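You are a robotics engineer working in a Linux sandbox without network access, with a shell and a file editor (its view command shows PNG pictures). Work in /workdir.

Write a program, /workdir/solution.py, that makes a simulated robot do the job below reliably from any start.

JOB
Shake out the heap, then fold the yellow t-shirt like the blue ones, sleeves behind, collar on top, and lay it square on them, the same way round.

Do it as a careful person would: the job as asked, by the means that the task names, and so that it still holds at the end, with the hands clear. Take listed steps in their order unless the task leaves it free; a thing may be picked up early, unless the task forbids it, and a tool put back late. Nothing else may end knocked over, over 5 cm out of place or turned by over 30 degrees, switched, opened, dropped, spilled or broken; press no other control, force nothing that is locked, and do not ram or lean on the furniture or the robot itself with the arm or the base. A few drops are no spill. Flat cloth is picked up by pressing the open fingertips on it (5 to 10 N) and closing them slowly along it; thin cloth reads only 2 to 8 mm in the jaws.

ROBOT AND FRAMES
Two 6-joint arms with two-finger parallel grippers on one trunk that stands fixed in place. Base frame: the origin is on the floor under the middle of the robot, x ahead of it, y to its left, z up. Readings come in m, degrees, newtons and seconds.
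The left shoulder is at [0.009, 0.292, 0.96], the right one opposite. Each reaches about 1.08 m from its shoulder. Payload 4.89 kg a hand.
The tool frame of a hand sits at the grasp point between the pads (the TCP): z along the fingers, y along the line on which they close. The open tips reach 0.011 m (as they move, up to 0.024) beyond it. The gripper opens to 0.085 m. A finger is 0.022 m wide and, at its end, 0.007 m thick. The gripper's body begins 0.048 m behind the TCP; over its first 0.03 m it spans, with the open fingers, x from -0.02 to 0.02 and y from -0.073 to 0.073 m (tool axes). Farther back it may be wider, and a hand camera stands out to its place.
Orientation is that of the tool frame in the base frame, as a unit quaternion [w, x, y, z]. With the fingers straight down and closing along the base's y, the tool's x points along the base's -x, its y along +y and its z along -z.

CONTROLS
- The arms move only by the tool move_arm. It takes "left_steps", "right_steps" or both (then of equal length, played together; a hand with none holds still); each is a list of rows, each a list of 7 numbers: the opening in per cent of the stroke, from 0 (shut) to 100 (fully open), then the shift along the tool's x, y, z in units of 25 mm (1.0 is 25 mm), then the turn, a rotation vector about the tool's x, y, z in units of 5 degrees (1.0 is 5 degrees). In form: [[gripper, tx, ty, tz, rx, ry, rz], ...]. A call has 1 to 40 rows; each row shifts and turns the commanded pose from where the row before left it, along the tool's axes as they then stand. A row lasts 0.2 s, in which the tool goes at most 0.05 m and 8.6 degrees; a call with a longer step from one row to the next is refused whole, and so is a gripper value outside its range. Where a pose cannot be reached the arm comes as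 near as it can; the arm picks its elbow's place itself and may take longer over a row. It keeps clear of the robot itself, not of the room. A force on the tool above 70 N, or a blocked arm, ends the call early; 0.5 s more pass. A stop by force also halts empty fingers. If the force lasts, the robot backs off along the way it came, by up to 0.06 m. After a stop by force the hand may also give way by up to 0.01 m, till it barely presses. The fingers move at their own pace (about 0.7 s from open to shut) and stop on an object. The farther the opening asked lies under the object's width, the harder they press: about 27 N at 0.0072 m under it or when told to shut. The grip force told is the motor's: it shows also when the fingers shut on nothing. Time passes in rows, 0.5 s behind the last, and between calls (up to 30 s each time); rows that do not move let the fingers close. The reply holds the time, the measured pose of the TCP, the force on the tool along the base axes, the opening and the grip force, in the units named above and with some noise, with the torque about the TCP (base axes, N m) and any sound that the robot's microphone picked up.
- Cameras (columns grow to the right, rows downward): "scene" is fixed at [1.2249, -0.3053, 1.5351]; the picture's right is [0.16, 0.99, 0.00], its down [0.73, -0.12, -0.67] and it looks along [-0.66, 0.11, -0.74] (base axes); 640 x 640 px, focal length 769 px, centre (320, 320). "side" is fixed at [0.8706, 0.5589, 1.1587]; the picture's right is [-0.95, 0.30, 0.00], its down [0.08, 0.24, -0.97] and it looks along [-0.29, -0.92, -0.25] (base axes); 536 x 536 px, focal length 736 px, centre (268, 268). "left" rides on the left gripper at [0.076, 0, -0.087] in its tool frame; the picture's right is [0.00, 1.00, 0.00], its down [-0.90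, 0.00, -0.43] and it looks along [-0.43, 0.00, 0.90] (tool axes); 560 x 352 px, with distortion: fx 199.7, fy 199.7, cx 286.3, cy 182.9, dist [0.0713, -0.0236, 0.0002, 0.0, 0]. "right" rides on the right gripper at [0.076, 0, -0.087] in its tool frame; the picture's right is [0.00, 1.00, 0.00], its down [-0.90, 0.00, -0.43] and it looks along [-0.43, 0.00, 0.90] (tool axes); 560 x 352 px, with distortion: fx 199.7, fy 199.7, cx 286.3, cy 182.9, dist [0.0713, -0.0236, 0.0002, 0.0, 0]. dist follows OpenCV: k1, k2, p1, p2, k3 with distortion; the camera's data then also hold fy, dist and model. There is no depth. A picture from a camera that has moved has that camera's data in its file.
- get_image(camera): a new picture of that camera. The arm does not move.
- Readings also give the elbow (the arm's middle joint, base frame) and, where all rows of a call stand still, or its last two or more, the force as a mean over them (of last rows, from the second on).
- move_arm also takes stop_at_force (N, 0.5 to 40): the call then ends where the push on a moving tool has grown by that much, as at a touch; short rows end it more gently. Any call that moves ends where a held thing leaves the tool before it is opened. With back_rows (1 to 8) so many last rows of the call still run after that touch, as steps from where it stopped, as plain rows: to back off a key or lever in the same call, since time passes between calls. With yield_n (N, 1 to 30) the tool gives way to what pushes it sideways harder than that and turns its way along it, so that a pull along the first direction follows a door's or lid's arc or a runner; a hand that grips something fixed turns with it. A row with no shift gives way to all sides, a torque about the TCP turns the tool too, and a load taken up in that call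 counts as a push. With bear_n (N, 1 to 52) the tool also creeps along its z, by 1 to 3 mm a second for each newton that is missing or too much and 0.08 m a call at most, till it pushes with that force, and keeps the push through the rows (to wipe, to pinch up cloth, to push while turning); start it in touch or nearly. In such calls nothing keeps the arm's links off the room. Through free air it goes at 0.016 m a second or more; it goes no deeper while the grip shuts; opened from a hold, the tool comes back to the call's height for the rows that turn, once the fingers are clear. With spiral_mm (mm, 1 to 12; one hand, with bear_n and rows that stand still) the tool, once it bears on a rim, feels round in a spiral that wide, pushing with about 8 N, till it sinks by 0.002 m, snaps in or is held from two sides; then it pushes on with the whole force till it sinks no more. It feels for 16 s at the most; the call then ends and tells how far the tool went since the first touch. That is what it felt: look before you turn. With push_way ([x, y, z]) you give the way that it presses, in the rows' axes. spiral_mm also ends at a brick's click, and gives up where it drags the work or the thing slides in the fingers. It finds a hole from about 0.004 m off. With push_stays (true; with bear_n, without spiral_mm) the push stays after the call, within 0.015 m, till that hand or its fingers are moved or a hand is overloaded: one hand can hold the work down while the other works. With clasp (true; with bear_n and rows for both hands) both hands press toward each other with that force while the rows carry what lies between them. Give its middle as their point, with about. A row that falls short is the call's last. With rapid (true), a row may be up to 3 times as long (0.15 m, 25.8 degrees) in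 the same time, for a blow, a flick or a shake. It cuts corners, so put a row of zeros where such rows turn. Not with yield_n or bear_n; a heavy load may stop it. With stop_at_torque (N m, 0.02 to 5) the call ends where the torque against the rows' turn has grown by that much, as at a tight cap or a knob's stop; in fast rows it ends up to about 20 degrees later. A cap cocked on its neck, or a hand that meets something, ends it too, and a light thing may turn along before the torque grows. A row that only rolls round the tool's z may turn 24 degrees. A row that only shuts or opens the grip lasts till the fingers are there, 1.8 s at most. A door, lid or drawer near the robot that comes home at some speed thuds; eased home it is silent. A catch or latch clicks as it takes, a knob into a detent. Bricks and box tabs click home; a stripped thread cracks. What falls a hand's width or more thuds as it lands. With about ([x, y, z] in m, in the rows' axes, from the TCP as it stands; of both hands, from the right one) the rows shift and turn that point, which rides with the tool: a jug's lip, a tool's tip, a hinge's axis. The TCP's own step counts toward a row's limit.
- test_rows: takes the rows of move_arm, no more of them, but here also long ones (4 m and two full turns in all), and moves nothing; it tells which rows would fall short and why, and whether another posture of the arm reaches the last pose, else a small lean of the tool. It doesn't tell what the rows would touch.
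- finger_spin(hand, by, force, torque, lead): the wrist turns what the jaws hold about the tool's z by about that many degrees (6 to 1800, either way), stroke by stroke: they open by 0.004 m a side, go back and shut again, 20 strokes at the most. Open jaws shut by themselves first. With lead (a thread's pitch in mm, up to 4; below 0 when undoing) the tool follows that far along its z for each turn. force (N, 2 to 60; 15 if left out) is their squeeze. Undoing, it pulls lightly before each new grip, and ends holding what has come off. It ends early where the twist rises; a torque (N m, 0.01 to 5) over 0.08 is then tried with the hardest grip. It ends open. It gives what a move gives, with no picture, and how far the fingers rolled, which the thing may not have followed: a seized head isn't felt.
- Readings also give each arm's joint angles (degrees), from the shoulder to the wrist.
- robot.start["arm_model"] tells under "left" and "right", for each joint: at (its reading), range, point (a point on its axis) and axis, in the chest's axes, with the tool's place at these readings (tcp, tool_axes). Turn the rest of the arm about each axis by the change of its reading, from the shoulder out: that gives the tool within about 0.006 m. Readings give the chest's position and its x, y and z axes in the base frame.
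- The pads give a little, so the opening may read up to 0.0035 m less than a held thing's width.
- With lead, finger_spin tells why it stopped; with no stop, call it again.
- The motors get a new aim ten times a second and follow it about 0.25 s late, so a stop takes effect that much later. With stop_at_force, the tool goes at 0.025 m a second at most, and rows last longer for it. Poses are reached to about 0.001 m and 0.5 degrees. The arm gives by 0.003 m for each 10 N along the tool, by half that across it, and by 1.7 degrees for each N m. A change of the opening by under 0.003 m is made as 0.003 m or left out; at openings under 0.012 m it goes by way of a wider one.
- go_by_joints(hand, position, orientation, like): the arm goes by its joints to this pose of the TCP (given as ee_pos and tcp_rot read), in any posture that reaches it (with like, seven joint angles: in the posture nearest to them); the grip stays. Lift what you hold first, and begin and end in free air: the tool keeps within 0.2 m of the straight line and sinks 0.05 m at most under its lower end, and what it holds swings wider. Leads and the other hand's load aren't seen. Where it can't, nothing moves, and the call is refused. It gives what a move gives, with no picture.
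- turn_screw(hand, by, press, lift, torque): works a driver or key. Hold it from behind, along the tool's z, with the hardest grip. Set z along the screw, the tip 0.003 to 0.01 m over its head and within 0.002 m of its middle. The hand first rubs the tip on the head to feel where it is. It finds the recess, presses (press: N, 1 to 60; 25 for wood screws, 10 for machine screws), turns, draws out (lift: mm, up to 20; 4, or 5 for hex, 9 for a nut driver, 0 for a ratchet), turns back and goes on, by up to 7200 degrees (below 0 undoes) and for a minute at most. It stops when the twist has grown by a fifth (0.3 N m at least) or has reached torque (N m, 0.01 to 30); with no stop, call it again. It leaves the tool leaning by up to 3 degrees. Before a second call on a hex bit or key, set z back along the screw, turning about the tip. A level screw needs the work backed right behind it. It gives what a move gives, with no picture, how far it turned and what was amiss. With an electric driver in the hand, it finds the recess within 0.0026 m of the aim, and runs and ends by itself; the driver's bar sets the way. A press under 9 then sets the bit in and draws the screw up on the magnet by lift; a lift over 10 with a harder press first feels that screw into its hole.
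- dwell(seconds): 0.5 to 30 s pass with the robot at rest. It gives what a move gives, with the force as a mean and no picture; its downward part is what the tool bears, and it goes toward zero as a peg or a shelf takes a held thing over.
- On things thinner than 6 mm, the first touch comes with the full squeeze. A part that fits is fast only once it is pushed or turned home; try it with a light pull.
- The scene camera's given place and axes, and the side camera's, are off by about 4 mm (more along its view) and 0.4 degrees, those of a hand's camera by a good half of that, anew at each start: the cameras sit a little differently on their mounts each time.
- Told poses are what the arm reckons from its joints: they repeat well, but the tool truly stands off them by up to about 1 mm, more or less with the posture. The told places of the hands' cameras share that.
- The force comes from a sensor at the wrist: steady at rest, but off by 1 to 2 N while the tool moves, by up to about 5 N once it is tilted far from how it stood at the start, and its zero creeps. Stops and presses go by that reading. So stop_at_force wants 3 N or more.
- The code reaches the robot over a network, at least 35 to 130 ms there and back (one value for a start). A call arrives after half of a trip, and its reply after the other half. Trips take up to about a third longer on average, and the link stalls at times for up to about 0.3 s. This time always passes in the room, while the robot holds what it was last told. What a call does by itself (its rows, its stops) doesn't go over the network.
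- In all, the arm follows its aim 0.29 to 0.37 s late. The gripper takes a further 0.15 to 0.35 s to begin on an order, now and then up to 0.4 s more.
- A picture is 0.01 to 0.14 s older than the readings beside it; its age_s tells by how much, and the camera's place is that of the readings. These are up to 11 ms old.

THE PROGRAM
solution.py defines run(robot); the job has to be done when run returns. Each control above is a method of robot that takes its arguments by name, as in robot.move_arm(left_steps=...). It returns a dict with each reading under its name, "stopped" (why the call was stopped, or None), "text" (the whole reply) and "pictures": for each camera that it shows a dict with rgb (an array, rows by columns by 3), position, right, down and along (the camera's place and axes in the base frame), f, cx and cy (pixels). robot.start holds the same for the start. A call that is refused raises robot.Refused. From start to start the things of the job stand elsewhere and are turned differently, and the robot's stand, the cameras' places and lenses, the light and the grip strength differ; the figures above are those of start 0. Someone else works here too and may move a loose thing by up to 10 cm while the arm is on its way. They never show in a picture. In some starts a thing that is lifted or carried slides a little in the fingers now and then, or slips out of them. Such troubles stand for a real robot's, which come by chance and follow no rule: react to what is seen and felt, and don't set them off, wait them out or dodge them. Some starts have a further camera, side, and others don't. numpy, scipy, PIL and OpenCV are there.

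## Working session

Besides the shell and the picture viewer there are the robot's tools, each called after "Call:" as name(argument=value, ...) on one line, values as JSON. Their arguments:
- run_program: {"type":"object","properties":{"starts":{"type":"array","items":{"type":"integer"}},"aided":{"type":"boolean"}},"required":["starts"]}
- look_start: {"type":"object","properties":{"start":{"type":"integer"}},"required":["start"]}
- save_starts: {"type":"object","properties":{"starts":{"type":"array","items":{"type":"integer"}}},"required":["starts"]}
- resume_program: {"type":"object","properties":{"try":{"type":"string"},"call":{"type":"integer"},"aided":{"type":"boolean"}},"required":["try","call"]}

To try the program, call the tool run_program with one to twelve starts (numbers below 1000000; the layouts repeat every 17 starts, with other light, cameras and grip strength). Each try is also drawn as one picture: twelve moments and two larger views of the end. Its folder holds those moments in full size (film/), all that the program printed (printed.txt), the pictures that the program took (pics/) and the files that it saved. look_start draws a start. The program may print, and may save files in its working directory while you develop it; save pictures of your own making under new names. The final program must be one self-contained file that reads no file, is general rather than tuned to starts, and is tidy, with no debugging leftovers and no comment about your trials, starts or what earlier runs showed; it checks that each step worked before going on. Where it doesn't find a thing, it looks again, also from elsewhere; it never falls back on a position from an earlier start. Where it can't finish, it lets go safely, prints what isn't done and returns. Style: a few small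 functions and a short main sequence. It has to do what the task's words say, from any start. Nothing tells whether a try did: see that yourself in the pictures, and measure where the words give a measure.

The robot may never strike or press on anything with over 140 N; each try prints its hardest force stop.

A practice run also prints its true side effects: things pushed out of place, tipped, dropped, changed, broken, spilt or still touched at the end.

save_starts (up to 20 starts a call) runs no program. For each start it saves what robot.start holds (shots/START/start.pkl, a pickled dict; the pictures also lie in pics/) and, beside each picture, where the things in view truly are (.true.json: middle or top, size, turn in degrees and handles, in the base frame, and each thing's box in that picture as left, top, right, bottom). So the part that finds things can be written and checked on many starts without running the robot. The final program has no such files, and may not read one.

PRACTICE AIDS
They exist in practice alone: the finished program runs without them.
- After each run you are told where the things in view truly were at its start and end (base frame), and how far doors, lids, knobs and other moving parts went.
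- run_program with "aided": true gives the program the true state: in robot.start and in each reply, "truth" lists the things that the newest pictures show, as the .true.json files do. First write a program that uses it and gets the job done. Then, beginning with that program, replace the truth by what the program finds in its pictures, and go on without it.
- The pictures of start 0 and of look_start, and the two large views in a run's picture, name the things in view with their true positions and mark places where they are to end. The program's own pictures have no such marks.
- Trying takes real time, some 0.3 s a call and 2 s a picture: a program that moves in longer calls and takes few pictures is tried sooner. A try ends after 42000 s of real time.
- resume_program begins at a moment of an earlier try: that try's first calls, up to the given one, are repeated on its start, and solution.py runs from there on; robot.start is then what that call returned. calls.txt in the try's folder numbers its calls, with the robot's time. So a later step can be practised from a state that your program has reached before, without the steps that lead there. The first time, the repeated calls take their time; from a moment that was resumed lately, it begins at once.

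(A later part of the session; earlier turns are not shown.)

```bash
cd /workdir; cat dev/job.py
```

```text
# ---------------------------------------------------------------- the job

AHEAD = np.array([1.0, 0.0])
CUFF_SPAN = 0.39                                    # a little less than the shirt measures between the held cuffs
HEM_MARK, SLEEVE_MARK, TOP_MARK = 0.018, 0.3, 0.38  # distances from the hem at which the sides are taken
NEAREST = 0.34                                      # nearer than this, both hands abreast meet the robot
ROLL = 0.055                                        # height at which the collar is drawn over the shirt
DRAWN_BY_LIFT = ((0.01, 0.036, 0.069, 0.11, 0.16), (0.04, 0.1, 0.15, 0.2, 0.25))  # how far the hem follows the lifted collar


def survey(arms):
    """The pile, and where the shirt lies. Tells the arms of the wall behind the table."""
    pictures = look(arms, (0.6, -0.05), left=above((0.55, 0.3), 0.58), right=above((0.55, -0.15), 0.58))
    shirt = footprint(pictures, 0.02) or footprint(look(arms, (0.55, 0.6), left=above((0.55, 0.6), 0.58)), 0.02)
    if not shirt:
        raise Trouble("the yellow shirt is not to be seen")
    wall = max(0.87, GRID[shirt["mask"]][:, 0].max() + 0.015)
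    arms.blocks["wall"] = (np.array([wall + 0.5, 0]), AHEAD, np.array([0.5, 2]), TABLE + 0.18)
    return find_pile(arms, bluest(pictures, np.array([0.55, 0.0]))), shirt["middle"]


def find_pile(arms, place):
    """Look at the blue shirts from straight above, and tell the arms of them."""
    for height in (0.42, 0.42, 0.5, 0.58, 0.5):
        pictures = look(arms, place, right=above(place - (0.02, 0), height))
        pile = pile_in(pictures)
        if pile and np.linalg.norm(pile["middle"] - place) < 0.025:
            arms.blocks["pile"] = (pile["middle"], pile["along"], np.array([pile["length"], pile["width"]]) / 2, TABLE + PILE_HEIGHT + 0.016)
            log("pile", pile["middle"], pile["along"], pile["length"], pile["width"])  # DEV
            return pile
        place = bluest(pictures, place)
    raise Trouble("the blue shirts are not to be seen")


def see_shirt(arms, place, eye=0.56, height=0.003):
    """The whole shirt, seen from above."""
    for eye in (eye, 0.56, 0.62):
        hand = "left" if place[1] > -0.05 else "right"
        shirt = footprint(look(arms, place, **{hand: above(place - (0.08 * eye, 0), eye)}), height)
        if shirt and shirt["whole"]:
            return shirt
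        place = shirt["middle"] - (0.03, 0) if shirt else place
    raise Trouble("the yellow shirt is not to be seen")


def lane_beside(pile):
    """The line to the left of the pile on which the spread shirt, sleeves near and hem far, has room."""
    x, y = pile["outline"].T
    least = np.max(y + np.where(x < 0.52, 0.22, 0.172))
    return max(0.2, least, min(0.45, least + 0.04))


def corner_spot(corner):
    return dict(at=corner["at"] + 0.028 * corner["inward"], way=left_of(corner["inward"]), slide=0.005, play=80, tilt=0, height=0.003, opening=0.034)


def corners_to_lift(shirt, pile, heaped):
    """A left and a right corner off the pile: of a heap those farthest apart, else those on the side of the sleeves."""
    corners = [c for c in corners_of(shirt["mask"]) if beside(pile, corner_spot(c)["at"]) > 0.015] if shirt else []
    pairs = [(a, b) for a in corners for b in corners if a["at"][1] > b["at"][1] and np.linalg.norm(a["at"] - b["at"]) > 0.1]
    if not pairs:
        raise Trouble("no corners of the shirt are to be seen")

    def merit(pair):
        a, b = (corner["at"] for corner in pair)
        return np.linalg.norm(a - b) + 0.02 * sum(corner["likeness"] for corner in pair) - (0 if heaped else 0.6 * (a[0] + b[0]))

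    return max(pairs, key=merit)


def shake_out(arms, place, pile, heaped):
    """Lift the shirt by two corners, spread it, shake it and trail it down toward the robot; gives its place."""
    shirt = footprint(look(arms, place, left=above(place + (-0.08, 0.13), 0.33), right=above(place + (-0.03, -0.15), 0.33))) if heaped \
        else see_shirt(arms, place, height=0.008)
    pair, lane = corners_to_lift(shirt, pile, heaped), lane_beside(pile)
    log("corners", pair)  # DEV
    pinch(arms, dict(shirt, heaped=True), {hand: corner_spot(corner) for hand, corner in zip(HANDS, pair)})
    hang = abreast(0.6, lane, 0.44, min(CUFF_SPAN, span_of(arms) + 0.1 * heaped), **UPRIGHT)
    for hand, corner, other in zip(HANDS, pair, (-90, 90)):
        hang[hand]["yaw"] = np.clip(arms.pose[hand]["yaw"] + wrap(other - heading(corner["inward"])), -90, 110)
    arms.move({h: dict(at=arms.at(h) + (0.25 * (0.6 - arms.at(h)[0]), 0, 0.28)) for h in HANDS}, hang)
    span = stretch(arms, CUFF_SPAN)
    high, low = (dict(abreast(0.6, lane, height, span), rigid=True) for height in (0.44, 0.33))
    arms.move(low, low, high, high, low, low, high, high, rapid=True)
    arms.move(abreast(0.67, lane, 0.31, span, **UPRIGHT), abreast(0.365, lane, 0.025, span, **UPRIGHT))
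    release(arms, HANDS, opening=0.045)
    return np.array([0.48, lane])


def lay_out(arms, shirt, hem, lane):
    """Lift the shirt by the corners of its hem till it hangs free and trail it out flat, away from the robot; gives its place."""
    ends = hem["corners"]
    pinch(arms, shirt, {hand: dict(edge_spot(end + 0.015 * unit(other - end), hem["along"], play=50), yaw=-90)
                        for hand, end, other in zip(HANDS, ends, ends[::-1])})
    span = span_of(arms)
    yaws = {h: arms.pose[h]["yaw"] + wrap(90 - heading(ends[0] - ends[1])) for h in HANDS}
    limit = farthest(arms, lane, yaws, V.get("hem_lean", 51))
    end = min(0.755, limit - 0.01)
    log("hem end", end)  # DEV
    hang = {hand: dict(pose, yaw=yaws[hand]) for hand, pose in abreast(max(0.27, end - 0.44), lane, 0.47, span, **UPRIGHT).items()}
    arms.move(abreast(between(arms)[0] - 0.08, lane, 0.25, span, **UPRIGHT), hang)
    if V.pop("drop", 0): arms.move(dict(right=dict(grip=0.03), rows=3)); arms.move(dict(right=dict(grip=0.0), rows=3)); raise Missed("test drop")  # DEV
    arms.move(shifted(arms, (0, 0), -0.05, rows=2), abreast(end - 0.06, lane, 0.035, span, **UPRIGHT))
    arms.move(dict(abreast(end, lane, 0.009, span, **UPRIGHT), step=0.03))
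    release(arms, HANDS, AHEAD, wipe=min(0.02, limit - end - 0.008))
    return np.array([end - 0.2, lane])


def lies_flat(shirt, hem):
    """Whether the shirt lies on its face with all of its body spread out."""
    mask, middle, along = shirt["mask"], hem["middle"], hem["along"]
    log("flat", shirt["printed"], along, extent(mask, middle, along, 0.08), cover(mask, middle, along, (0.015, 0.36), (-0.135, 0.135)))  # DEV
    return not shirt["printed"] and along @ AHEAD < -0.9 and extent(mask, middle, along, 0.08) > 0.4 \
        and cover(mask, middle, along, (0.015, 0.36), (-0.135, 0.135)) > 0.98


def spread(arms, place, pile):
    """Shake the shirt out and lay it flat on its face beside the pile; gives its place and its width."""
    shaken = False
    for _ in range(8):
        shirt = see_shirt(arms, place)
        hem, place = shaken and find_hem(shirt["mask"]), shirt["middle"]
        log("area", shirt["mask"].sum() * CELL ** 2, "hem", bool(hem))  # DEV
        if hem and lies_flat(shirt, hem):
            return place, 2 * hem["half"]
        heaped = shirt["mask"].sum() * CELL ** 2 < 0.055
        try:
            place, shaken = lay_out(arms, shirt, hem, lane_beside(pile)) if hem else shake_out(arms, place, pile, heaped), True
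        except Missed as missed:
            log("missed", missed)  # DEV
            let_go(arms)
    raise Trouble("the shirt would not lie flat")


def fold_in(arms, place, pile, side, mark, guide):
    """Turn in the left (1) or right (-1) edge at mark from the hem, if the shirt is wider there than the pile.

    guide holds the side of a straight edge to measure from, how long it is, and how far it lies from the shirt's middle."""
    shirt = see_shirt(arms, place)
    corner, along = side_edge(shirt["mask"], guide["side"] * left_of(AHEAD), np.linspace(0.04, guide["length"], 7))
    hem, out = corner + guide["side"] * guide["half"] * left_of(along), -side * left_of(along)
    cells = GRID[shirt["mask"]] - hem
    root = hem + max(mark, cells[np.argmax(cells @ (out - along))] @ along + 0.02) * along
    reach, line = extent(shirt["mask"], root, out), pile["width"] / 2
    log("fold in", side, mark, "hem", hem, along, "beyond", round(reach - line, 4))  # DEV
    if reach < line + 0.013:
        return
    while beside(pile, root + reach * out) < 0.046 and reach > line + 0.05:
        reach -= CELL
    line -= V.get("hem_in", 0.004) if mark == HEM_MARK else V.get("top_in", 0.0)
    target = min(2 * line - reach, 0.4 * reach + 0.6 * line - 0.054)
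    turn_over(arms, shirt, root + reach * out, hem + mark * along + target * out, -out, 0.013 if mark == HEM_MARK else 0.02)


def fold_sides(arms, place, pile, body):
    """Turn each sleeve onto the back, then the hem's corner on its side, then whatever still stands out."""
    guide = dict(side=1, length=0.2, half=body / 2)
    for side in (-1, 1):
        for mark in (SLEEVE_MARK, HEM_MARK, TOP_MARK, SLEEVE_MARK, HEM_MARK):
            retried(fold_in, arms, place, pile, side, mark, guide)
            if side == 1:
                guide = dict(side=-1, length=0.34, half=pile["width"] / 2)


def end_spots(shirt, band, bite, aside, height):
    """Spots for the two hands on the near end of the band."""
    way = band["along"]
    middle, _, _ = middle_line(shirt["mask"], band["middle"] - (band["length"] / 2 - 0.04) * way, way, (0, 0.02, 0.04, 0.06))
    lines = [middle + side * aside * left_of(way) for side in (1, -1)]
    reach = [extent(shirt["mask"], line, -way) for line in lines]
    return {hand: dict(edge_spot(line - max(reach) * way, way, bite + np.ptp(reach), height, 40, 6), yaw=yaw)
            for hand, line, yaw in zip(HANDS, lines, (-90, 90))}


def hem_seen(arms, way):
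    """The middle of the hem, which lies ahead of the hands."""
    masks, _, seens = zip(*(shirt_in(arms.picture(hand), 0.008) for hand in HANDS))
    u, v = ((GRID[agreed(masks, seens)] - between(arms)) @ np.c_[way, left_of(way)]).T
    u, v = (values[(np.abs(v) < 0.13) & (u < 0.3)] for values in (u, v))
    ends = [np.max(u[side * v > 0.02], initial=0) for side in (1, -1)]
    log("hem seen from", between(arms), "ends", np.round(ends, 3))  # DEV
    if min(ends) < 0.04 or np.ptp(ends) > 0.06:
        raise Missed("the hem is not where it should be")
    v = v[u > min(ends) - 0.035]
    log("   sides", v.max(), v.min())  # DEV
    return between(arms) + np.mean(ends) * way + np.clip((v.max() + v.min()) / 2, -0.025, 0.025) * left_of(way)


def fold_top(arms, place):
    """Draw the hem within reach and roll the collar half over it, low so that the sleeves stay in; gives the packet's place."""
    shirt = see_shirt(arms, place)
    band = band_of(shirt["mask"], AHEAD)
    log("band", band)  # DEV
    if V.pop("again", 0): raise Trouble("test restart")  # DEV
    if band["length"] < 0.39 or np.abs(band["widths"] - 0.18).max() > 0.04:
        raise Trouble("the sides are not folded in evenly")
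    way, hem = band["along"], band["middle"] + band["length"] / 2 * band["along"]
    pinch(arms, shirt, end_spots(shirt, band, 0.036, 0.07, 0.003))
    grips = {h: arms.at(h)[:2] - between(arms) for h in HANDS}

    def over(point, height):
        return dict({h: dict(at=above(point + grip, height), **UPRIGHT) for h, grip in grips.items()}, step=0.03)

    limit = farthest(arms, hem[1], {h: arms.pose[h]["yaw"] for h in HANDS}, 51) - 0.035
    excess = max(0, hem[0] - limit + 0.01)
    pull = np.clip(between(arms)[0] - NEAREST, 0, excess)
    turn, slack, hem = between(arms) - pull * way, max(excess - pull, 0.04), hem - excess * way
    log("top limit", limit, "excess", excess, "pull", pull)  # DEV
    arms.move(over(turn, 0.04), over(turn, np.interp(excess - pull, *DRAWN_BY_LIFT)), over(turn, slack), over(turn + (slack - 0.01) * way, ROLL))
    for ahead, height in ((0.17, ROLL), (0.1, V.get("mid", 0.07))):
        arms.move(over(hem - ahead * way, height))
        hem = hem_seen(arms, way)
    end = hem - max(0, hem[0] - limit - 0.015) * way + V.get("over", 0.0) * way
    arms.move(over(end - 0.035 * way, 0.055), over(end, 0.012))
    release(arms, HANDS, way, wipe=0.02 - max(0, end[0] - limit), opening=0.022)
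    return end - 0.07 * way


def stack(arms, place, pile):
    """Lift the packet by its fold and trail it onto the pile, from the pile's collar to its fold; gives the pile."""
    shirt = see_shirt(arms, place, 0.45, 0.012)
    band = band_of(shirt["mask"], AHEAD)
    log("packet", band, shirt["printed"])  # DEV
    if not shirt["printed"] or band["length"] > 0.28 or band["width"] > 0.24:
        raise Trouble("the top is not folded over as it should be")
    way, length = band["along"], band["length"]
    pinch(arms, shirt, end_spots(shirt, band, 0.034, 0.064, 0.006))
    axes = np.c_[way, left_of(way)]
    held = {h: dict(at=(arms.at(h)[:2] - between(arms)) @ axes + (0, (between(arms) - band["middle"]) @ left_of(way)),
                    yaw=arms.pose[h]["yaw"] - heading(way)) for h in HANDS}

    def over_pile(ahead, height, **rest):
        axes = np.c_[pile["along"], left_of(pile["along"])]
        return dict({h: dict(at=above(pile["middle"] + axes @ (grip["at"] + (ahead, 0)), PILE_HEIGHT + height),
                             yaw=grip["yaw"] + heading(pile["along"]), **UPRIGHT) for h, grip in held.items()}, **rest)

    hang, end = length - 0.025, V.get("end_in", 0.037) - length / 2
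    arms.move(shifted(arms, 0.08 * way, 0.14), shifted(arms, 0.1 * way, hang + 0.08), over_pile(length / 2 + 0.05, hang + 0.035))
    now = pile_in([arms.picture(hand) for hand in HANDS])
    log("pile now", now and (now["middle"] - pile["middle"], heading(now["along"]) - heading(pile["along"]), now["length"], now["width"]))  # DEV
    if now and np.linalg.norm(now["middle"] - pile["middle"]) > 0.025:
        pile = dict(now, along=np.sign(now["along"] @ pile["along"]) * now["along"])
        arms.move(over_pile(length / 2 + 0.05, hang + 0.035))
    arms.move(over_pile(length / 2 + 0.05, hang - 0.015, step=0.03), over_pile(length / 2 - 0.04, hang - 0.025, step=0.03),
              over_pile(end + 0.03, 0.05, step=0.03), over_pile(end, 0.018, step=0.02))
    release(arms, HANDS, -pile["along"], wipe=0.015, opening=0.03)
    return pile


def report(arms, pile):
    """Look at the shirt on the pile and say whether it lies as it should."""
    shirt = footprint(look(arms, pile["middle"], right=above(pile["middle"] - (0.03, 0), 0.42)), PILE_HEIGHT + 0.016)
    if not shirt or not shirt["printed"]:
        raise Trouble("the shirt does not lie face up on the pile")
    box = box_of(shirt["mask"], pile["along"])
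    shift = (box["middle"] - pile["middle"]) @ np.c_[pile["along"], left_of(pile["along"])]
    larger = np.array([box["length"] - pile["length"], box["width"] - pile["width"]])
    print("off", shift, "size", round(box["length"], 3), round(box["width"], 3), "fill", round(shirt["mask"].sum() * CELL ** 2 / box["length"] / box["width"], 3))  # DEV
    arms.picture("scene")  # DEV
    edges, size = np.max(np.abs(shift) + np.abs(larger) / 2), np.abs(larger).max()
    print("Done:" if max(edges, size) <= 0.025 else "Not done neatly:",
          f"the shirt lies folded on the pile, its edges within {100 * edges:.1f} cm and its size within {100 * size:.1f} cm of the pile's.")


def do_job(arms, pile, place):
    place, body = spread(arms, place, pile)
    fold_sides(arms, place, pile, body)
    place = retried(fold_top, arms, place)
    report(arms, retried(stack, arms, place, find_pile(arms, pile["middle"])))


def run(robot):
    setup(robot)  # DEV
    arms, pile = Arms(robot), None
    for _ in range(3):
        try:
            pile, place = (pile, np.array([0.55, lane_beside(pile)])) if pile else survey(arms)
            return do_job(arms, pile, place)
        except (Trouble, robot.Refused) as trouble:
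            print(f"A step failed: {trouble}.")
            log("trouble", trouble)  # DEV
            let_go(arms)
            if V.get("once", 1): return arms.picture("scene")  # DEV
    print("Not done: the yellow shirt does not lie folded on the blue ones.")
```

```bash
cd /workdir; cat dev/mock2.py dev/mockall.py; cat /tmp/m16.txt | head -120
```

```text
"""offline dry run with flat decals for the cloth"""
import pickle, json, sys, time, numpy as np, cv2
from scipy.spatial.transform import Rotation as Rot
class Refused(Exception): pass
HALF=np.array([(0,.16),(.25,.16),(.25,.2),(.32,.205),(.38,.15),(.43,.06),(.415,0)])
FLAT=np.vstack([HALF,HALF[-2::-1]*[1,-1]])
FLOP=np.array([(0,.16),(.22,.16),(.24,.22),(.29,.22),(.29,-.22),(.24,-.22),(.22,-.16),(0,-.16)])
class Mock:
    Refused=Refused
    def __init__(s,n,mod):
        s.start=pickle.load(open(f'/workdir/shots/{n}/start.pkl','rb')); s.mod=mod
        seen={}
        for c in ['scene','left','right','side']:
            for th in json.load(open(f'/workdir/shots/{n}/pics/000_{c}.true.json'))['things']: seen[(th['name'],tuple(th['centre']))]=th
        s.th=list(seen.values()); s.r=dict(s.start); s.r['pictures']={}
        y=s.th[0]; c=np.array(y['centre'][:2]); oc=np.array(y['own_corners'])[:,:2]
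        d=(oc[2]-oc[3])/np.linalg.norm(oc[2]-oc[3]); n_=np.array([-d[1],d[0]]); A=oc[2]+.025*d; B=oc[3]-.025*d
        s.poly=np.array([A,A-.06*d+.06*n_,A-.1*d+.09*n_,B+.1*d+.09*n_,B+.06*d+.06*n_,B,B+.06*d-.06*n_,B+.1*d-.09*n_,A-.1*d-.09*n_,A-.06*d-.06*n_]); s.releases=0
        s.pile=[t for t in s.th if 'blue' in t['name']][0]; s.collar=None
    def move_arm(s,left_steps=None,right_steps=None,rapid=False,**kw):
        r=dict(s.r); r['stopped']=None; rel=False
        for h,rows in (('left',left_steps),('right',right_steps)):
            if not rows: continue
            assert len(rows)<=40
            p=np.array(r[h+'_ee_pos']); R=Rot.from_quat(np.roll(r[h+'_tcp_rot'],-1)).as_matrix()
            taut='stop_at_force' in kw and np.linalg.norm(np.array(s.r['left_ee_pos'])-s.r['right_ee_pos'])>0.36
            if taut: rows=rows[:1]; r['stopped']='force'
            r[h+'_ft_force']=[0,(-3 if h=='left' else 3)*int(taut),0]
            for i,row in enumerate(rows):
                k=3 if rapid else 1
                assert np.linalg.norm(row[1:4])<=2*k and np.linalg.norm(row[4:])*5<=8.6*k and 0<=row[0]<=100,row
                p=p+R@np.array(row[1:4])*0.025; R=R@Rot.from_rotvec(np.array(row[4:])*5,degrees=True).as_matrix()
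            if r[h+'_width']<0.005 and rows[-1][0]>10: rel=True
            r[h+'_width']=max(0.004,rows[-1][0]*0.00085)
            r[h+'_ee_pos']=p.tolist(); r[h+'_tcp_rot']=np.roll(Rot.from_matrix(R).as_quat(),1).tolist(); n=len(rows)
        if rel: s.released((np.array(s.r['left_ee_pos'])+s.r['right_ee_pos'])[:2]/2)
        if s.releases==6 and r['left_width']<0.005 and r['left_ee_pos'][2]>0.94 and not rel: s.poly[:,0]=np.minimum(s.poly[:,0],r['left_ee_pos'][0]+0.21)
        r['clock']+=0.2*n+0.6; s.r=r; return r
    def released(s,m):
        s.releases+=1
        if s.releases==1: s.poly=FLOP*[-1,1]+m+[0.25,0]
        if s.releases==2: s.origin=m+[0.026,0]; s.poly=FLAT*[-1,1]+s.origin
        if s.releases in (3,4,5,6):
            k=-1 if s.releases<5 else 1; v=(s.poly[:,1]-s.origin[1])*k; s.poly[:,1]=s.origin[1]+k*np.minimum(v,np.where((s.poly[:,0]>s.origin[0]-0.1)&(s.releases%2==1),0.15,0.09))
        if s.releases==7:
            x=s.poly[:,0].max() if s.mod['V'].get('way')!='A' else s.poly[:,0].max()-0.21
            s.poly=np.array([(x,.09),(x-.22,.09),(x-.22,-.09),(x,-.09)])+[0,s.origin[1]]; s.z=0.75
        if s.releases==8:
            a=np.radians(s.pile['yaw']+90); M=np.array([[np.cos(a),np.sin(a)],[-np.sin(a),np.cos(a)]])
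            s.poly=np.array([(-.03,.09),(.19,.09),(.19,-.09),(-.03,-.09)])@M+m; s.z=0.797
    def get_image(s,camera):
        if camera not in('left','right'): return dict(s.r,pictures={camera:s.start['pictures'][camera]})
        p=np.array(s.r[camera+'_ee_pos']); R=Rot.from_quat(np.roll(s.r[camera+'_tcp_rot'],-1)).as_matrix()
        pic=dict(s.start['pictures'][camera],position=p+R@[.076,0,-.087],right=R@[0,1,0],down=R@[-.9023,0,-.4311],along=R@[-.4311,0,.9023])
        im=np.full((352,560,3),(130,150,155),np.uint8)
        from util import project
        def draw(poly,z,col):
            pts=np.vstack([np.linspace(a,b,20) for a,b in zip(poly,np.roll(poly,-1,0))])
            u,v=project(pic,np.c_[pts,np.full(len(pts),z)])
            ok=u>-9e3
            if ok.sum()>2: cv2.fillPoly(im,[np.rint(np.c_[u,v][ok]*16).astype(np.int32)],col,cv2.LINE_AA,4)
        a=np.radians(s.pile['yaw']+90); M=np.array([[np.cos(a),np.sin(a)],[-np.sin(a),np.cos(a)]])
        draw(np.array([(-.112,-.088),(.10,-.088),(.10,.088),(-.112,.088)])@M+s.pile['centre'][:2],.782,(60,125,185))
        draw(np.array([(.05,-.04),(.06,-.04),(.06,.04),(.05,.04)])@M+s.pile['centre'][:2],.782,(40,95,150))
        if not (s.releases==7 and s.r['left_width']<0.005): draw(s.poly,getattr(s,'z',.742),(220,170,50))
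        if s.releases==7 and s.r['left_width']>0.005: draw(s.poly.mean(0)+np.array([(0,0),(.03,0),(.03,.03),(0,.03)]),s.z,(230,70,50))
        pic['rgb']=im
        return dict(pictures={camera:pic})
if __name__=='__main__':
    for n in sys.argv[1:]:
        mod={}; exec(open('/workdir/solution.py').read(),mod)
        if 'V' in mod: mod['V']['echo']=True
        t=time.time(); m=Mock(int(n),mod); print('START',n); mod['run'](m); print('END clock',round(m.r['clock']),'cpu',round(time.time()-t,1))
import sys,io,contextlib
from mock2 import *
for n in map(int,sys.argv[1:]):
    mod={}; exec(open('/workdir/solution.py').read(),mod)
    mod['V']['echo']=True; m=Mock(n,mod); b=io.StringIO()
    try:
        with contextlib.redirect_stdout(b): mod['run'](m)
    except Exception:
        import traceback; traceback.print_exc()
    L=b.getvalue().split('\n'); open(f'/tmp/m{n}.txt','w').write(b.getvalue().replace(' F[0, 0, 0]',''))
    inf=[l for l in L if 'infeas' in l]
    print('START',n,round(m.r['clock']),[l[:60] for l in L if any(k in l for k in ('trouble','lane ','hem end','top limit','missed','pile now'))],len(inf),inf[:1],inf[-1:])
layout -1 {'echo': True} [0, 0, 0, 0] None
[    0s    1.8]  6r l:[0.621, 0.242, 1.221] y0 l[-3, -31] w85.0 r:[0.622, -0.131, 1.207] y-0 l[-2, 10] w85.0 
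   pic left
   pic right
[    0s    5.0] 13r l:[0.45, 0.8, 1.1] y0 l[0, 0] w85.0 r:[0.594, 0.231, 1.042] y-30 l[-3, 4] w85.0 
   pic right
pile [0.555 0.262] [0.927 0.375] 0.21646961164474487 0.18065543067455292
[    1s    8.6] 15r l:[0.78, 0.228, 1.18] y90 l[5, -7] w85.0 r:[0.45, -0.35, 1.1] y0 l[0, 0] w85.0 
   pic left
area 0.030472 hem False
[    1s   11.8] 13r l:[0.831, 0.26, 0.974] y0 l[6, -21] w85.0 r:[0.857, 0.037, 0.952] y-30 l[-1, 28] w85.0 
   pic left
   pic right
corners ({'at': array([0.737, 0.259]), 'inward': array([ 0.679, -0.734]), 'likeness': np.float64(0.874965410638575)}, {'at': array([0.91 , 0.077]), 'inward': array([-0.701,  0.713]), 'likeness': np.float64(0.9391229666624494)})
[    1s   13.8]  7r l:[0.758, 0.229, 0.883] y-47 l[3, -4] w34.0 r:[0.9, 0.1, 0.886] y-16 l[30, -6] w34.0 
   pic left
   changed 0.0 seen 1.0
   pic right
   changed 0.0 seen 0.8578699580099249
[    1s   15.4]  5r l:[0.758, 0.229, 0.744] y-47 l[3, -4] w34.0 r:[0.9, 0.1, 0.747] y-16 l[24, -7] w34.0 
[    1s   17.2]  6r l:[0.762, 0.232, 0.744] y-47 l[3, -4] w4.0 r:[0.899, 0.095, 0.747] y-16 l[24, -7] w4.0 
[    1s   19.8] 10r l:[0.691, 0.351, 1.063] y-58 l[3, -3] w4.0 r:[0.768, 0.175, 1.065] y-27 l[24, 4] w4.0 
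[    1s   22.2]  9r l:[0.6, 0.708, 1.179] y-90 l[0, 0] w4.0 r:[0.6, 0.414, 1.179] y-60 l[24, 36] w4.0 
[    1s   23.8]  5r l:[0.6, 0.756, 1.179] y-90 l[0, 0] w4.0 r:[0.6, 0.366, 1.179] y-60 l[24, 36] w4.0 
[    1s   26.0]  8r l:[0.6, 0.756, 1.179] y-90 l[0, 0] w4.0 r:[0.6, 0.366, 1.179] y-60 l[24, 36] w4.0 
[    1s   28.0]  7r l:[0.578, 0.756, 0.963] y-90 l[0, 0] w4.0 r:[0.578, 0.366, 0.963] y-60 l[13, 17] w4.0 
[    1s   30.0]  7r l:[0.365, 0.756, 0.764] y-90 l[0, 0] w4.0 r:[0.365, 0.366, 0.764] y-60 l[0, 0] w4.0 
[    1s   32.0]  7r l:[0.365, 0.756, 0.824] y-90 l[0, 0] w45.0 r:[0.365, 0.366, 0.824] y-60 l[0, 0] w45.0 
[    1s   36.0] 17r l:[0.506, 0.561, 1.185] y0 l[-2, 0] w85.0 r:[0.45, -0.35, 1.1] y0 l[0, 0] w85.0 
   pic left
area 0.103464 hem True
flat False [-1.  0.] 0.2943002612825917 0.8045977011494253
[    2s   40.2] 18r l:[0.606, 0.707, 0.821] y-90 l[0, 0] w30.0 r:[0.606, 0.424, 0.825] y-90 l[0, 25] w30.0 
   pic left
   changed 0.0 seen 0.9611307420494699
   pic right
   changed 0.0 seen 0.6653723967525591
[    2s   41.6]  4r l:[0.606, 0.707, 0.742] y-90 l[0, 0] w30.0 r:[0.606, 0.424, 0.746] y-90 l[0, 25] w30.0 
   infeasible 0.005 {'left': array([0.593, 0.707, 0.742]), 'right': array([0.593, 0.424, 0.746])}
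   infeasible 0.0017 {'left': array([0.6  , 0.707, 0.742]), 'right': array([0.599, 0.424, 0.746])}
   infeasible 0.0035 {'left': array([0.596, 0.707, 0.742]), 'right': array([0.596, 0.424, 0.746])}
   infeasible 0.005 {'left': array([0.593, 0.707, 0.742]), 'right': array([0.593, 0.424, 0.746])}
[    2s   43.4]  6r l:[0.593, 0.707, 0.742] y-90 l[0, 0] w4.0 r:[0.593, 0.424, 0.746] y-90 l[0, 25] w4.0 
hem end 0.6499999999999999
[    2s   45.4]  7r l:[0.483, 0.702, 1.016] y-90 l[-1, 2] w4.0 r:[0.483, 0.419, 1.016] y-90 l[4, 19] w4.0 
[    2s   47.4]  7r l:[0.27, 0.702, 1.209] y-90 l[-6, 12] w4.0 r:[0.27, 0.419, 1.209] y-90 l[-6, 24] w4.0 
[    2s   49.4]  7r l:[0.415, 0.702, 0.984] y-90 l[-3, 7] w4.0 r:[0.415, 0.419, 0.984] y-90 l[-1, 18] w4.0 
[    2s   51.2]  6r l:[0.59, 0.702, 0.774] y-90 l[0, 0] w4.0 r:[0.59, 0.419, 0.774] y-90 l[6, 18] w4.0 
[    2s   52.6]  4r l:[0.65, 0.702, 0.748] y-90 l[0, 0] w4.0 r:[0.65, 0.419, 0.748] y-90 l[36, 12] w4.0 
[    2s   54.6]  7r l:[0.661, 0.702, 0.808] y-90 l[0, 0] w18.0 r:[0.661, 0.419, 0.808] y-90 l[42, 12] w18.0 
[    2s   59.0] 19r l:[0.476, 0.561, 1.185] y0 l[-2, 0] w85.0 r:[0.45, -0.35, 1.1] y0 l[0, 0] w85.0 
   pic left
area 0.14324 hem True
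flat False [-1.  0.] 0.432396717981829 1.0
[    2s   59.8]  1r l:[0.486, 0.558, 1.185] y-0 l[-2, 0] w85.0 r:[0.45, -0.35, 1.1] y0 l[0, 0] w85.0 
   pic left
fold in -1 0.3 hem [0.671 0.558] [-1.  0.] beyond 0.1147
[    2s   62.4] 10r l:[0.371, 0.364, 0.821] y-0 l[0, 0] w30.0 
   pic left
   changed 0.0 seen 0.9611856033874383
[    3s   63.8]  4r l:[0.371, 0.364, 0.742] y-0 l[0, 0] w30.0 
[    3s   65.6]  6r l:[0.371, 0.377, 0.742] y-0 l[0, 0] w4.0 
[    3s   68.6] 12r l:[0.371, 0.552, 0.759] y-0 l[0, 0] w4.0 
[    3s   70.6]  7r l:[0.371, 0.586, 0.819] y-0 l[0, 0] w18.0 
[    3s   73.0]  9r l:[0.486, 0.558, 1.185] y-0 l[-2, 0] w85.0 r:[0.45, -0.35, 1.1] y0 l[0, 0] w85.0 
   pic left
fold in -1 0.018 hem [0.671 0.558] [-1.  0.] beyond 0.0607
[    3s   75.6] 10r l:[0.65, 0.426, 0.821] y-0 l[0, 0] w30.0 
   pic left
   changed 0.0 seen 0.9588652482269504
[    3s   77.0]  4r l:[0.65, 0.426, 0.742] y-0 l[0, 0] w30.0 
[    3s   78.8]  6r l:[0.65, 0.439, 0.742] y-0 l[0, 0] w4.0 
[    3s   80.6]  6r l:[0.653, 0.498, 0.752] y-0 l[0, 0] w4.0 
[    3s   82.6]  7r l:[0.653, 0.532, 0.812] y-0 l[0, 0] w18.0 
[    3s   85.0]  9r l:[0.486, 0.558, 1.185] y-0 l[-2, 0] w85.0 r:[0.45, -0.35, 1.1] y0 l[0, 0] w85.0 
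   pic left
fold in -1 0.38 hem [0.671 0.558] [-1.  0.] beyond 0.0007
[    3s   85.8]  1r l:[0.486, 0.558, 1.185] y-0 l[-2, 0] w85.0 r:[0.45, -0.35, 1.1] y0 l[0, 0] w85.0 
   pic left
fold in -1 0.3 hem [0.671 0.558] [-1.  0.] beyond 0.0027
[    3s   86.6]  1r l:[0.486, 0.558, 1.185] y-0 l[-2, 0] w85.0 r:[0.45, -0.35, 1.1] y0 l[0, 0] w85.0 
   pic left
fold in -1 0.018 hem [0.671 0.558] [-1.  0.] beyond 0.0027
[    3s   87.4]  1r l:[0.486, 0.558, 1.185] y-0 l[-2, 0] w85.0 r:[0.45, -0.35, 1.1] y0 l[0, 0] w85.0 
   pic left
fold in 1 0.3 hem [0.671 0.558] [-1.  0.] beyond 0.1167
[    4s   90.0] 10r l:[0.371, 0.754, 0.821] y-0 l[0, 0] w30.0 
   pic left
   changed 0.0 seen 0.9618913196894848
[    4s   91.4]  4r l:[0.371, 0.754, 0.742] y-0 l[0, 0] w30.0 
[    4s   93.2]  6r l:[0.371, 0.741, 0.742] y-0 l[0, 0] w4.0 
[    4s   96.2] 12r l:[0.371, 0.562, 0.759] y-0 l[0, 0] w4.0 
[    4s   98.2]  7r l:[0.371, 0.528, 0.819] y-0 l[0, 0] w18.0 
[    4s  100.6]  9r l:[0.486, 0.558, 1.185] y-0 l[-2, 0] w85.0 r:[0.45, -0.35, 1.1] y0 l[0, 0] w85.0 
   pic left
fold in 1 0.018 hem [0.671 0.555] [-1.     0.004] beyond 0.0638
[    4s  103.2] 10r l:[0.652, 0.698, 0.821] y-0 l[0, 0] w30.0 
   pic left
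   changed 0.0 seen 0.959603118355776
[    4s  104.6]  4r l:[0.652, 0.698, 0.742] y-0 l[0, 0] w30.0 
[    4s  106.4]  6r l:[0.652, 0.685, 0.742] y-0 l[0, 0] w4.0 
[    4s  108.2]  6r l:[0.654, 0.603, 0.752] y-0 l[0, 0] w4.0 
[    4s  110.2]  7r l:[0.654, 0.569, 0.812] y-0 l[0, 0] w18.0 
[    4s  112.6]  9r l:[0.486, 0.558, 1.185] y-0 l[-2, 0] w85.0 r:[0.45, -0.35, 1.1] y0 l[0, 0] w85.0 
   pic left
fold in 1 0.38 hem [0.671 0.555] [-1.     0.004] beyond 0.0043
[    4s  113.4]  1r l:[0.486, 0.558, 1.185] y-0 l[-2, 0] w85.0 r:[0.45, -0.35, 1.1] y0 l[0, 0] w85.0 
   pic left
fold in 1 0.3 hem [0.671 0.555] [-1.     0.004] beyond 0.0046
[    4s  114.2]  1r l:[0.486, 0.558, 1.185] y-0 l[-2, 0] w85.0 r:[0.45, -0.35, 1.1] y0 l[0, 0] w85.0 
   pic left
fold in 1 0.018 hem [0.671 0.555] [-1.     0.004] beyond 0.0058
[    4s  115.0]  1r l:[0.486, 0.558, 1.185] y-0 l[-2, 0] w85.0 r:[0.45, -0.35, 1.1] y0 l[0, 0] w85.0 
   pic left
band {'middle': array([0.458, 0.558]), 'along': array([ 1.   , -0.003]), 'length': np.float64(0.4296988096165746), 'width': np.float64(0.18588335725151017), 'widths': array([0.184, 0.184, 0.186, 0.186, 0.186, 0.186, 0.186, 0.186, 0.186])}
A step failed: the cloth lies out of reach.
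trouble the cloth lies out of reach
[    5s  116.2]  3r l:[0.486, 0.558, 1.185] y-0 l[-2, 0] w85.0 r:[0.45, -0.35, 1.1] y0 l[0, 0] w85.0 
   pic scene
```

```bash
cd /workdir; ls runs | tail -20; cat dev/ends.py dev/sheet.py dev/flaps.py
```

```text
012_start7
012_start9
013_start0
013_start10
013_start12
013_start16
013_start4
013_start5
013_start7
013_start9
014_start17
014_start18
014_start21
014_start22
014_start24
014_start26
014_start29
014_start33
015_start17
016_start16
import sys,glob,os,re,subprocess
# ends.py out run...  : strip, packet, final top view, final scene for each run
out=sys.argv[1]; items=[]
for run in sys.argv[2:]:
    fs=sorted(glob.glob(f'/workdir/runs/{run}/pics/*.png')); import json
    P=[(int(os.path.basename(f)[:3]),os.path.basename(f)[4:-4],json.load(open(f[:-3]+'json'))['position'][2]) for f in fs]
    high=[p[0] for p in P if p[1]=='left' and p[2]>1.25 and p[0]>0]
    mid=[p[0] for p in P if p[1]=='left' and 1.17<p[2]<1.21 and p[0]>high[-1]]
    last=[p[0] for p in P if p[1]=='right'][-1]
    items.append(f"{run}:{high[-1]}@0.745@0.26,{mid[-1] if mid else high[-1]}@0.755,{last}@0.797,-1")
subprocess.run(['python','/workdir/dev/sheet.py',out,'4',os.environ.get('SZ','380')]+items)
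import sys,glob,os,numpy as np,cv2
from util import *
# usage: sheet.py out cols size item...   item = run:idx[@z[@R]] (top view for hand cams with @z, else raw picture)
out,cols,size=sys.argv[1],int(sys.argv[2]),int(sys.argv[3]); ims=[]
for a in sys.argv[4:]:
    run,_,sels=a.partition(':')
    fs=sorted(glob.glob(f'/workdir/runs/{run}/pics/*.png'))
    for sel in sels.split(','):
        sel,*zr=sel.split('@'); k=int(sel)
        f=fs[k] if k<0 else [f for f in fs if int(os.path.basename(f)[:3])==k][0]
        p=load(f)
        if zr:
            z=float(zr[0]); R=float(zr[1]) if len(zr)>1 else 0.16
            big=top(p,z,0.1,1.1,-0.5,1.1,0.004).astype(float); m=((np.minimum(big[...,0],big[...,1])-big[...,2])/(big.max(-1)+12)>0.25)&(big[...,0]>big[...,1])
            n,lab,st,cen=cv2.connectedComponentsWithStats(m.astype(np.uint8)); c=p['position'][:2]
            if n>1:
                i=1+np.argmax(st[1:,4]); x,y,w,h=st[i,:4]; c=np.array([1.1-(y+h/2)*0.004,1.1-(x+w/2)*0.004])
            box=(c[0]-R,c[0]+R,c[1]-R,c[1]+R); res=2*R/size
            im=grid(top(p,z,*box,res),*box,res)[:size,:size]
        else:
            im=p['rgb']; h,w=im.shape[:2]; 
            if w>h: im=im[:,(w-h)//2:(w+h)//2]
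            im=cv2.resize(im,(size,size),interpolation=cv2.INTER_AREA if h>size else cv2.INTER_CUBIC)
        im=np.ascontiguousarray(im); cv2.putText(im,f'{run} {os.path.basename(f)[:-4]}',(30,im.shape[0]-6),0,0.45,(0,0,255),1); ims.append(im)
montage(ims,cols,out)
import sys,glob,os,json,subprocess
# flaps.py out run... : the last five high views of the left camera (flat, after each flap)
out=sys.argv[1]; items=[]
for run in sys.argv[2:]:
    fs=sorted(glob.glob(f'/workdir/runs/{run}/pics/*.png'))
    P=[(int(os.path.basename(f)[:3]),os.path.basename(f)[4:-4],json.load(open(f[:-3]+'json'))['position'][2]) for f in fs]
    high=[p[0] for p in P if p[1]=='left' and p[2]>1.25 and p[0]>0]
    n=int(os.environ.get('N','5'))
    items.append(f"{run}:"+",".join(f"{k}@0.745@0.27" for k in high[-n:]))
subprocess.run(['python','/workdir/dev/sheet.py',out,os.environ.get('N','5'),os.environ.get('SZ','360')]+items)
```

```bash
cd /workdir; for r in 014_start33 014_start29 014_start18; do echo == $r; grep -v "^\[" runs/$r/log.txt | grep -v "   pic\|truth\|changed\|corners" | cut -c1-220; done; grep "^\[" runs/014_start33/log.txt | sed -n 14,32p | cut -c1-200
```

```text
== 014_start33
layout 8 {}
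pile [0.556 0.261] [0.926 0.377] 0.21617057514190674 0.18243585121631622 shirt [0.83  0.183] wall 0.9510000252723694
lane 0.5662586555050063
flat True [-0.999 -0.052] 0.2825987270149706 0.7658891142663962
hem end 0.7
flat False [-1.  0.] 0.4450225274025764 1.0
fold in -1 0.3 corner [0.726 0.725] [-1.     0.021] reach 0.4024443000881253 to 0.24955124113957086
fold in -1 0.018 corner [0.726 0.725] [-1.     0.021] reach 0.2760272655858961 to 0.25255124113957084
fold in 1 0.3 corner [0.727 0.459] [-0.998  0.061] reach 0.29672346837171026 to 0.17643585121631622
fold in 1 0.018 corner [0.725 0.459] [-0.998  0.066] reach 0.2179886595721421 to 0.17943585121631622
band {'middle': array([0.51 , 0.565]), 'along': array([ 0.999, -0.049]), 'length': np.float64(0.4387435822903433), 'width': np.float64(0.18838077594576708), 'widths': array([0.18 , 0.178, 0.178, 0.18 , 0.18 , 0.18 , 0.18
== 014_start29
layout 8 {}
pile [0.514 0.237] [0.937 0.348] 0.21057128500938416 0.1779350597858429 shirt [0.717 0.091] wall 0.87
lane 0.5529706768341586
flat True [-1.  0.] 0.280996157261017 0.7603110209601082
hem end 0.72
flat False [-0.999  0.035] 0.442365659026691 1.0
fold in -1 0.3 corner [0.741 0.714] [-1.     0.027] reach 0.3828311501402864 to 0.24786206865546198
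fold in -1 0.018 corner [0.738 0.712] [-0.999  0.037] reach 0.31090791487510583 to 0.25086206865546196
fold in 1 0.3 corner [0.751 0.457] [-0.999  0.049] reach 0.2789985474205974 to 0.1719350597858429
fold in 1 0.018 corner [0.747 0.46 ] [-0.999  0.037] reach 0.23504217152429288 to 0.1749350597858429
band {'middle': array([0.527, 0.552]), 'along': array([ 0.998, -0.066]), 'length': np.float64(0.4371477196430608), 'width': np.float64(0.17296662450271322), 'widths': array([0.176, 0.174, 0.172, 0.17 , 0.172, 0.174, 0.17
top limit 0.6199999999999999 [0.62  0.546]
hem seen [0.63  0.545] ahead 0.20999279054817305 left 0.06546609242824737 right 0.1000334417038947
hem seen [0.634 0.527] ahead 0.10518411097160443 left 0.08062164726948891 right 0.08035643977090659
packet {'middle': array([0.582, 0.509]), 'along': array([0.995, 0.095]), 'length': np.float64(0.2352079353772728), 'width': np.float64(0.19121691491812065), 'widths': array([0.19 , 0.192, 0.192, 0.198, 0.194, 0.19 , 0.18
   infeasible 0.0014 {'left': array([0.502, 0.56 , 0.746]), 'right': array([0.513, 0.442, 0.748])}
   infeasible 0.0014 {'left': array([0.502, 0.56 , 0.746]), 'right': array([0.513, 0.442, 0.748])}
pile now (array([0.007, 0.019]), np.float64(2.021800994873047), 0.20576594364643097, 0.1633924354314804)
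== 014_start18
layout 8 {}
pile [0.573 0.184] [0.999 0.035] 0.212198312997818 0.17875240337848664 shirt [0.816 0.09 ] wall 0.9350000524520874
lane 0.489
flat True [-1.  0.] 0.2830940516396727 0.7674104124408384
hem end 0.755
flat False [-1.  0.] 0.43681030925424746 1.0
fold in -1 0.3 corner [0.787 0.651] [-1.    -0.029] reach 0.375468130857712 to 0.24904287312428156
[ 1136s   41.2]  7r l:[0.366, 0.763, 0.824] y-90 l[0, 0] w44.7 F[0.8, 0.0, 0.9] r:[0.365, 0.373, 0.824] y50 l[0, 0] w44.7 F[0.2, 0.3, -0.8] 
[ 1147s   45.3] 17r l:[0.506, 0.566, 1.185] y0 l[-2, 0] w84.8 F[0.3, 0.4, 0.9] r:[0.449, -0.349, 1.098] y0 l[0, 0] w84.8 F[0.6, 0.5, -0.2] 
[ 1161s   50.5] 19r l:[0.602, 0.744, 0.821] y-87 l[0, 0] w29.9 F[-0.3, 0.9, 0.9] r:[0.623, 0.463, 0.827] y-107 l[10, 33] w29.9 F[-0.2, 0.8, 0.7] 
[ 1179s   52.4]  4r l:[0.603, 0.744, 0.742] y-87 l[0, 0] w29.9 F[-0.7, 0.0, 1.6] r:[0.623, 0.463, 0.749] y-107 l[10, 33] w29.9 F[-0.5, 0.5, 1.5] 
[ 1230s   54.3]  6r l:[0.59, 0.743, 0.742] y-87 l[0, 0] w2.9 F[1.4, 0.0, 5.0] r:[0.612, 0.471, 0.748] y-107 l[10, 33] w2.3 F[1.9, 0.5, 6.7] 
[ 1295s   56.5]  7r l:[0.489, 0.703, 1.015] y-87 l[0, 0] w2.9 F[-0.3, 0.5, 0.3] r:[0.489, 0.429, 1.014] y-107 l[7, 20] w2.3 F[0.2, 0.7, -0.4] 
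[ 1348s   58.6]  7r l:[0.27, 0.704, 1.207] y-91 l[0, 0] w2.9 F[0.0, -0.5, 0.5] r:[0.271, 0.429, 1.207] y-111 l[-30, 30] w2.3 F[0.6, 0.1, 0.2] 
[ 1451s   60.7]  7r l:[0.425, 0.703, 0.998] y-91 l[0, 0] w2.9 F[0.1, -0.5, 0.4] r:[0.424, 0.429, 0.997] y-111 l[-12, 28] w2.3 F[0.0, 0.4, 1.0] 
[ 1549s   62.7]  7r l:[0.64, 0.702, 0.776] y-91 l[0, 0] w2.9 F[-0.7, -0.5, 1.0] r:[0.64, 0.429, 0.774] y-111 l[12, 24] w2.3 F[0.2, 0.6, 1.0] 
[ 1598s   64.2]  3r l:[0.699, 0.703, 0.747] y-91 l[0, 0] w2.9 F[-0.6, 0.1, 1.5] r:[0.701, 0.429, 0.749] y-111 l[18, 36] w2.3 F[-1.3, 0.6, 3.8] 
[ 1657s   66.3]  7r l:[0.711, 0.703, 0.807] y-91 l[0, 0] w17.7 F[0.4, -0.4, 0.9] r:[0.712, 0.429, 0.807] y-111 l[24, 36] w18.5 F[-0.4, 0.9, 0.6] 
[ 1666s   70.8] 19r l:[0.526, 0.567, 1.184] y0 l[-2, 0] w84.8 F[0.3, 0.3, 0.1] r:[0.45, -0.35, 1.097] y0 l[0, 0] w85.3 F[0.5, 0.9, -0.7] 
[ 1670s   71.9]  1r l:[0.531, 0.562, 1.184] y0 l[-2, 0] w85.3 F[-0.5, 0.4, 0.3] r:[0.45, -0.35, 1.1] y0 l[0, 0] w85.3 F[0.4, 0.2, -0.6] 
[ 1674s   72.9]  1r l:[0.502, 0.563, 1.184] y0 l[-2, 0] w84.8 F[-0.2, 0.0, 0.3] r:[0.45, -0.35, 1.1] y0 l[0, 0] w85.3 F[0.5, 0.3, -0.7] 
[ 1682s   76.0] 10r l:[0.417, 0.34, 0.821] y-1 l[0, 0] w30.4 F[-0.9, 0.1, 1.0] 
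[ 1703s   77.6]  4r l:[0.417, 0.34, 0.742] y-1 l[0, 0] w30.7 F[-0.6, 0.1, 3.9] 
[ 1765s   79.5]  6r l:[0.418, 0.353, 0.742] y-1 l[0, 0] w2.9 F[-0.2, -1.8, 5.8] 
[ 1841s   82.6] 12r l:[0.423, 0.604, 0.759] y-1 l[0, 0] w2.3 F[0.1, -0.3, 1.1] 
[ 1880s   84.7]  7r l:[0.423, 0.638, 0.818] y-1 l[0, 0] w17.7 F[-0.6, 0.1, 0.4] 
```

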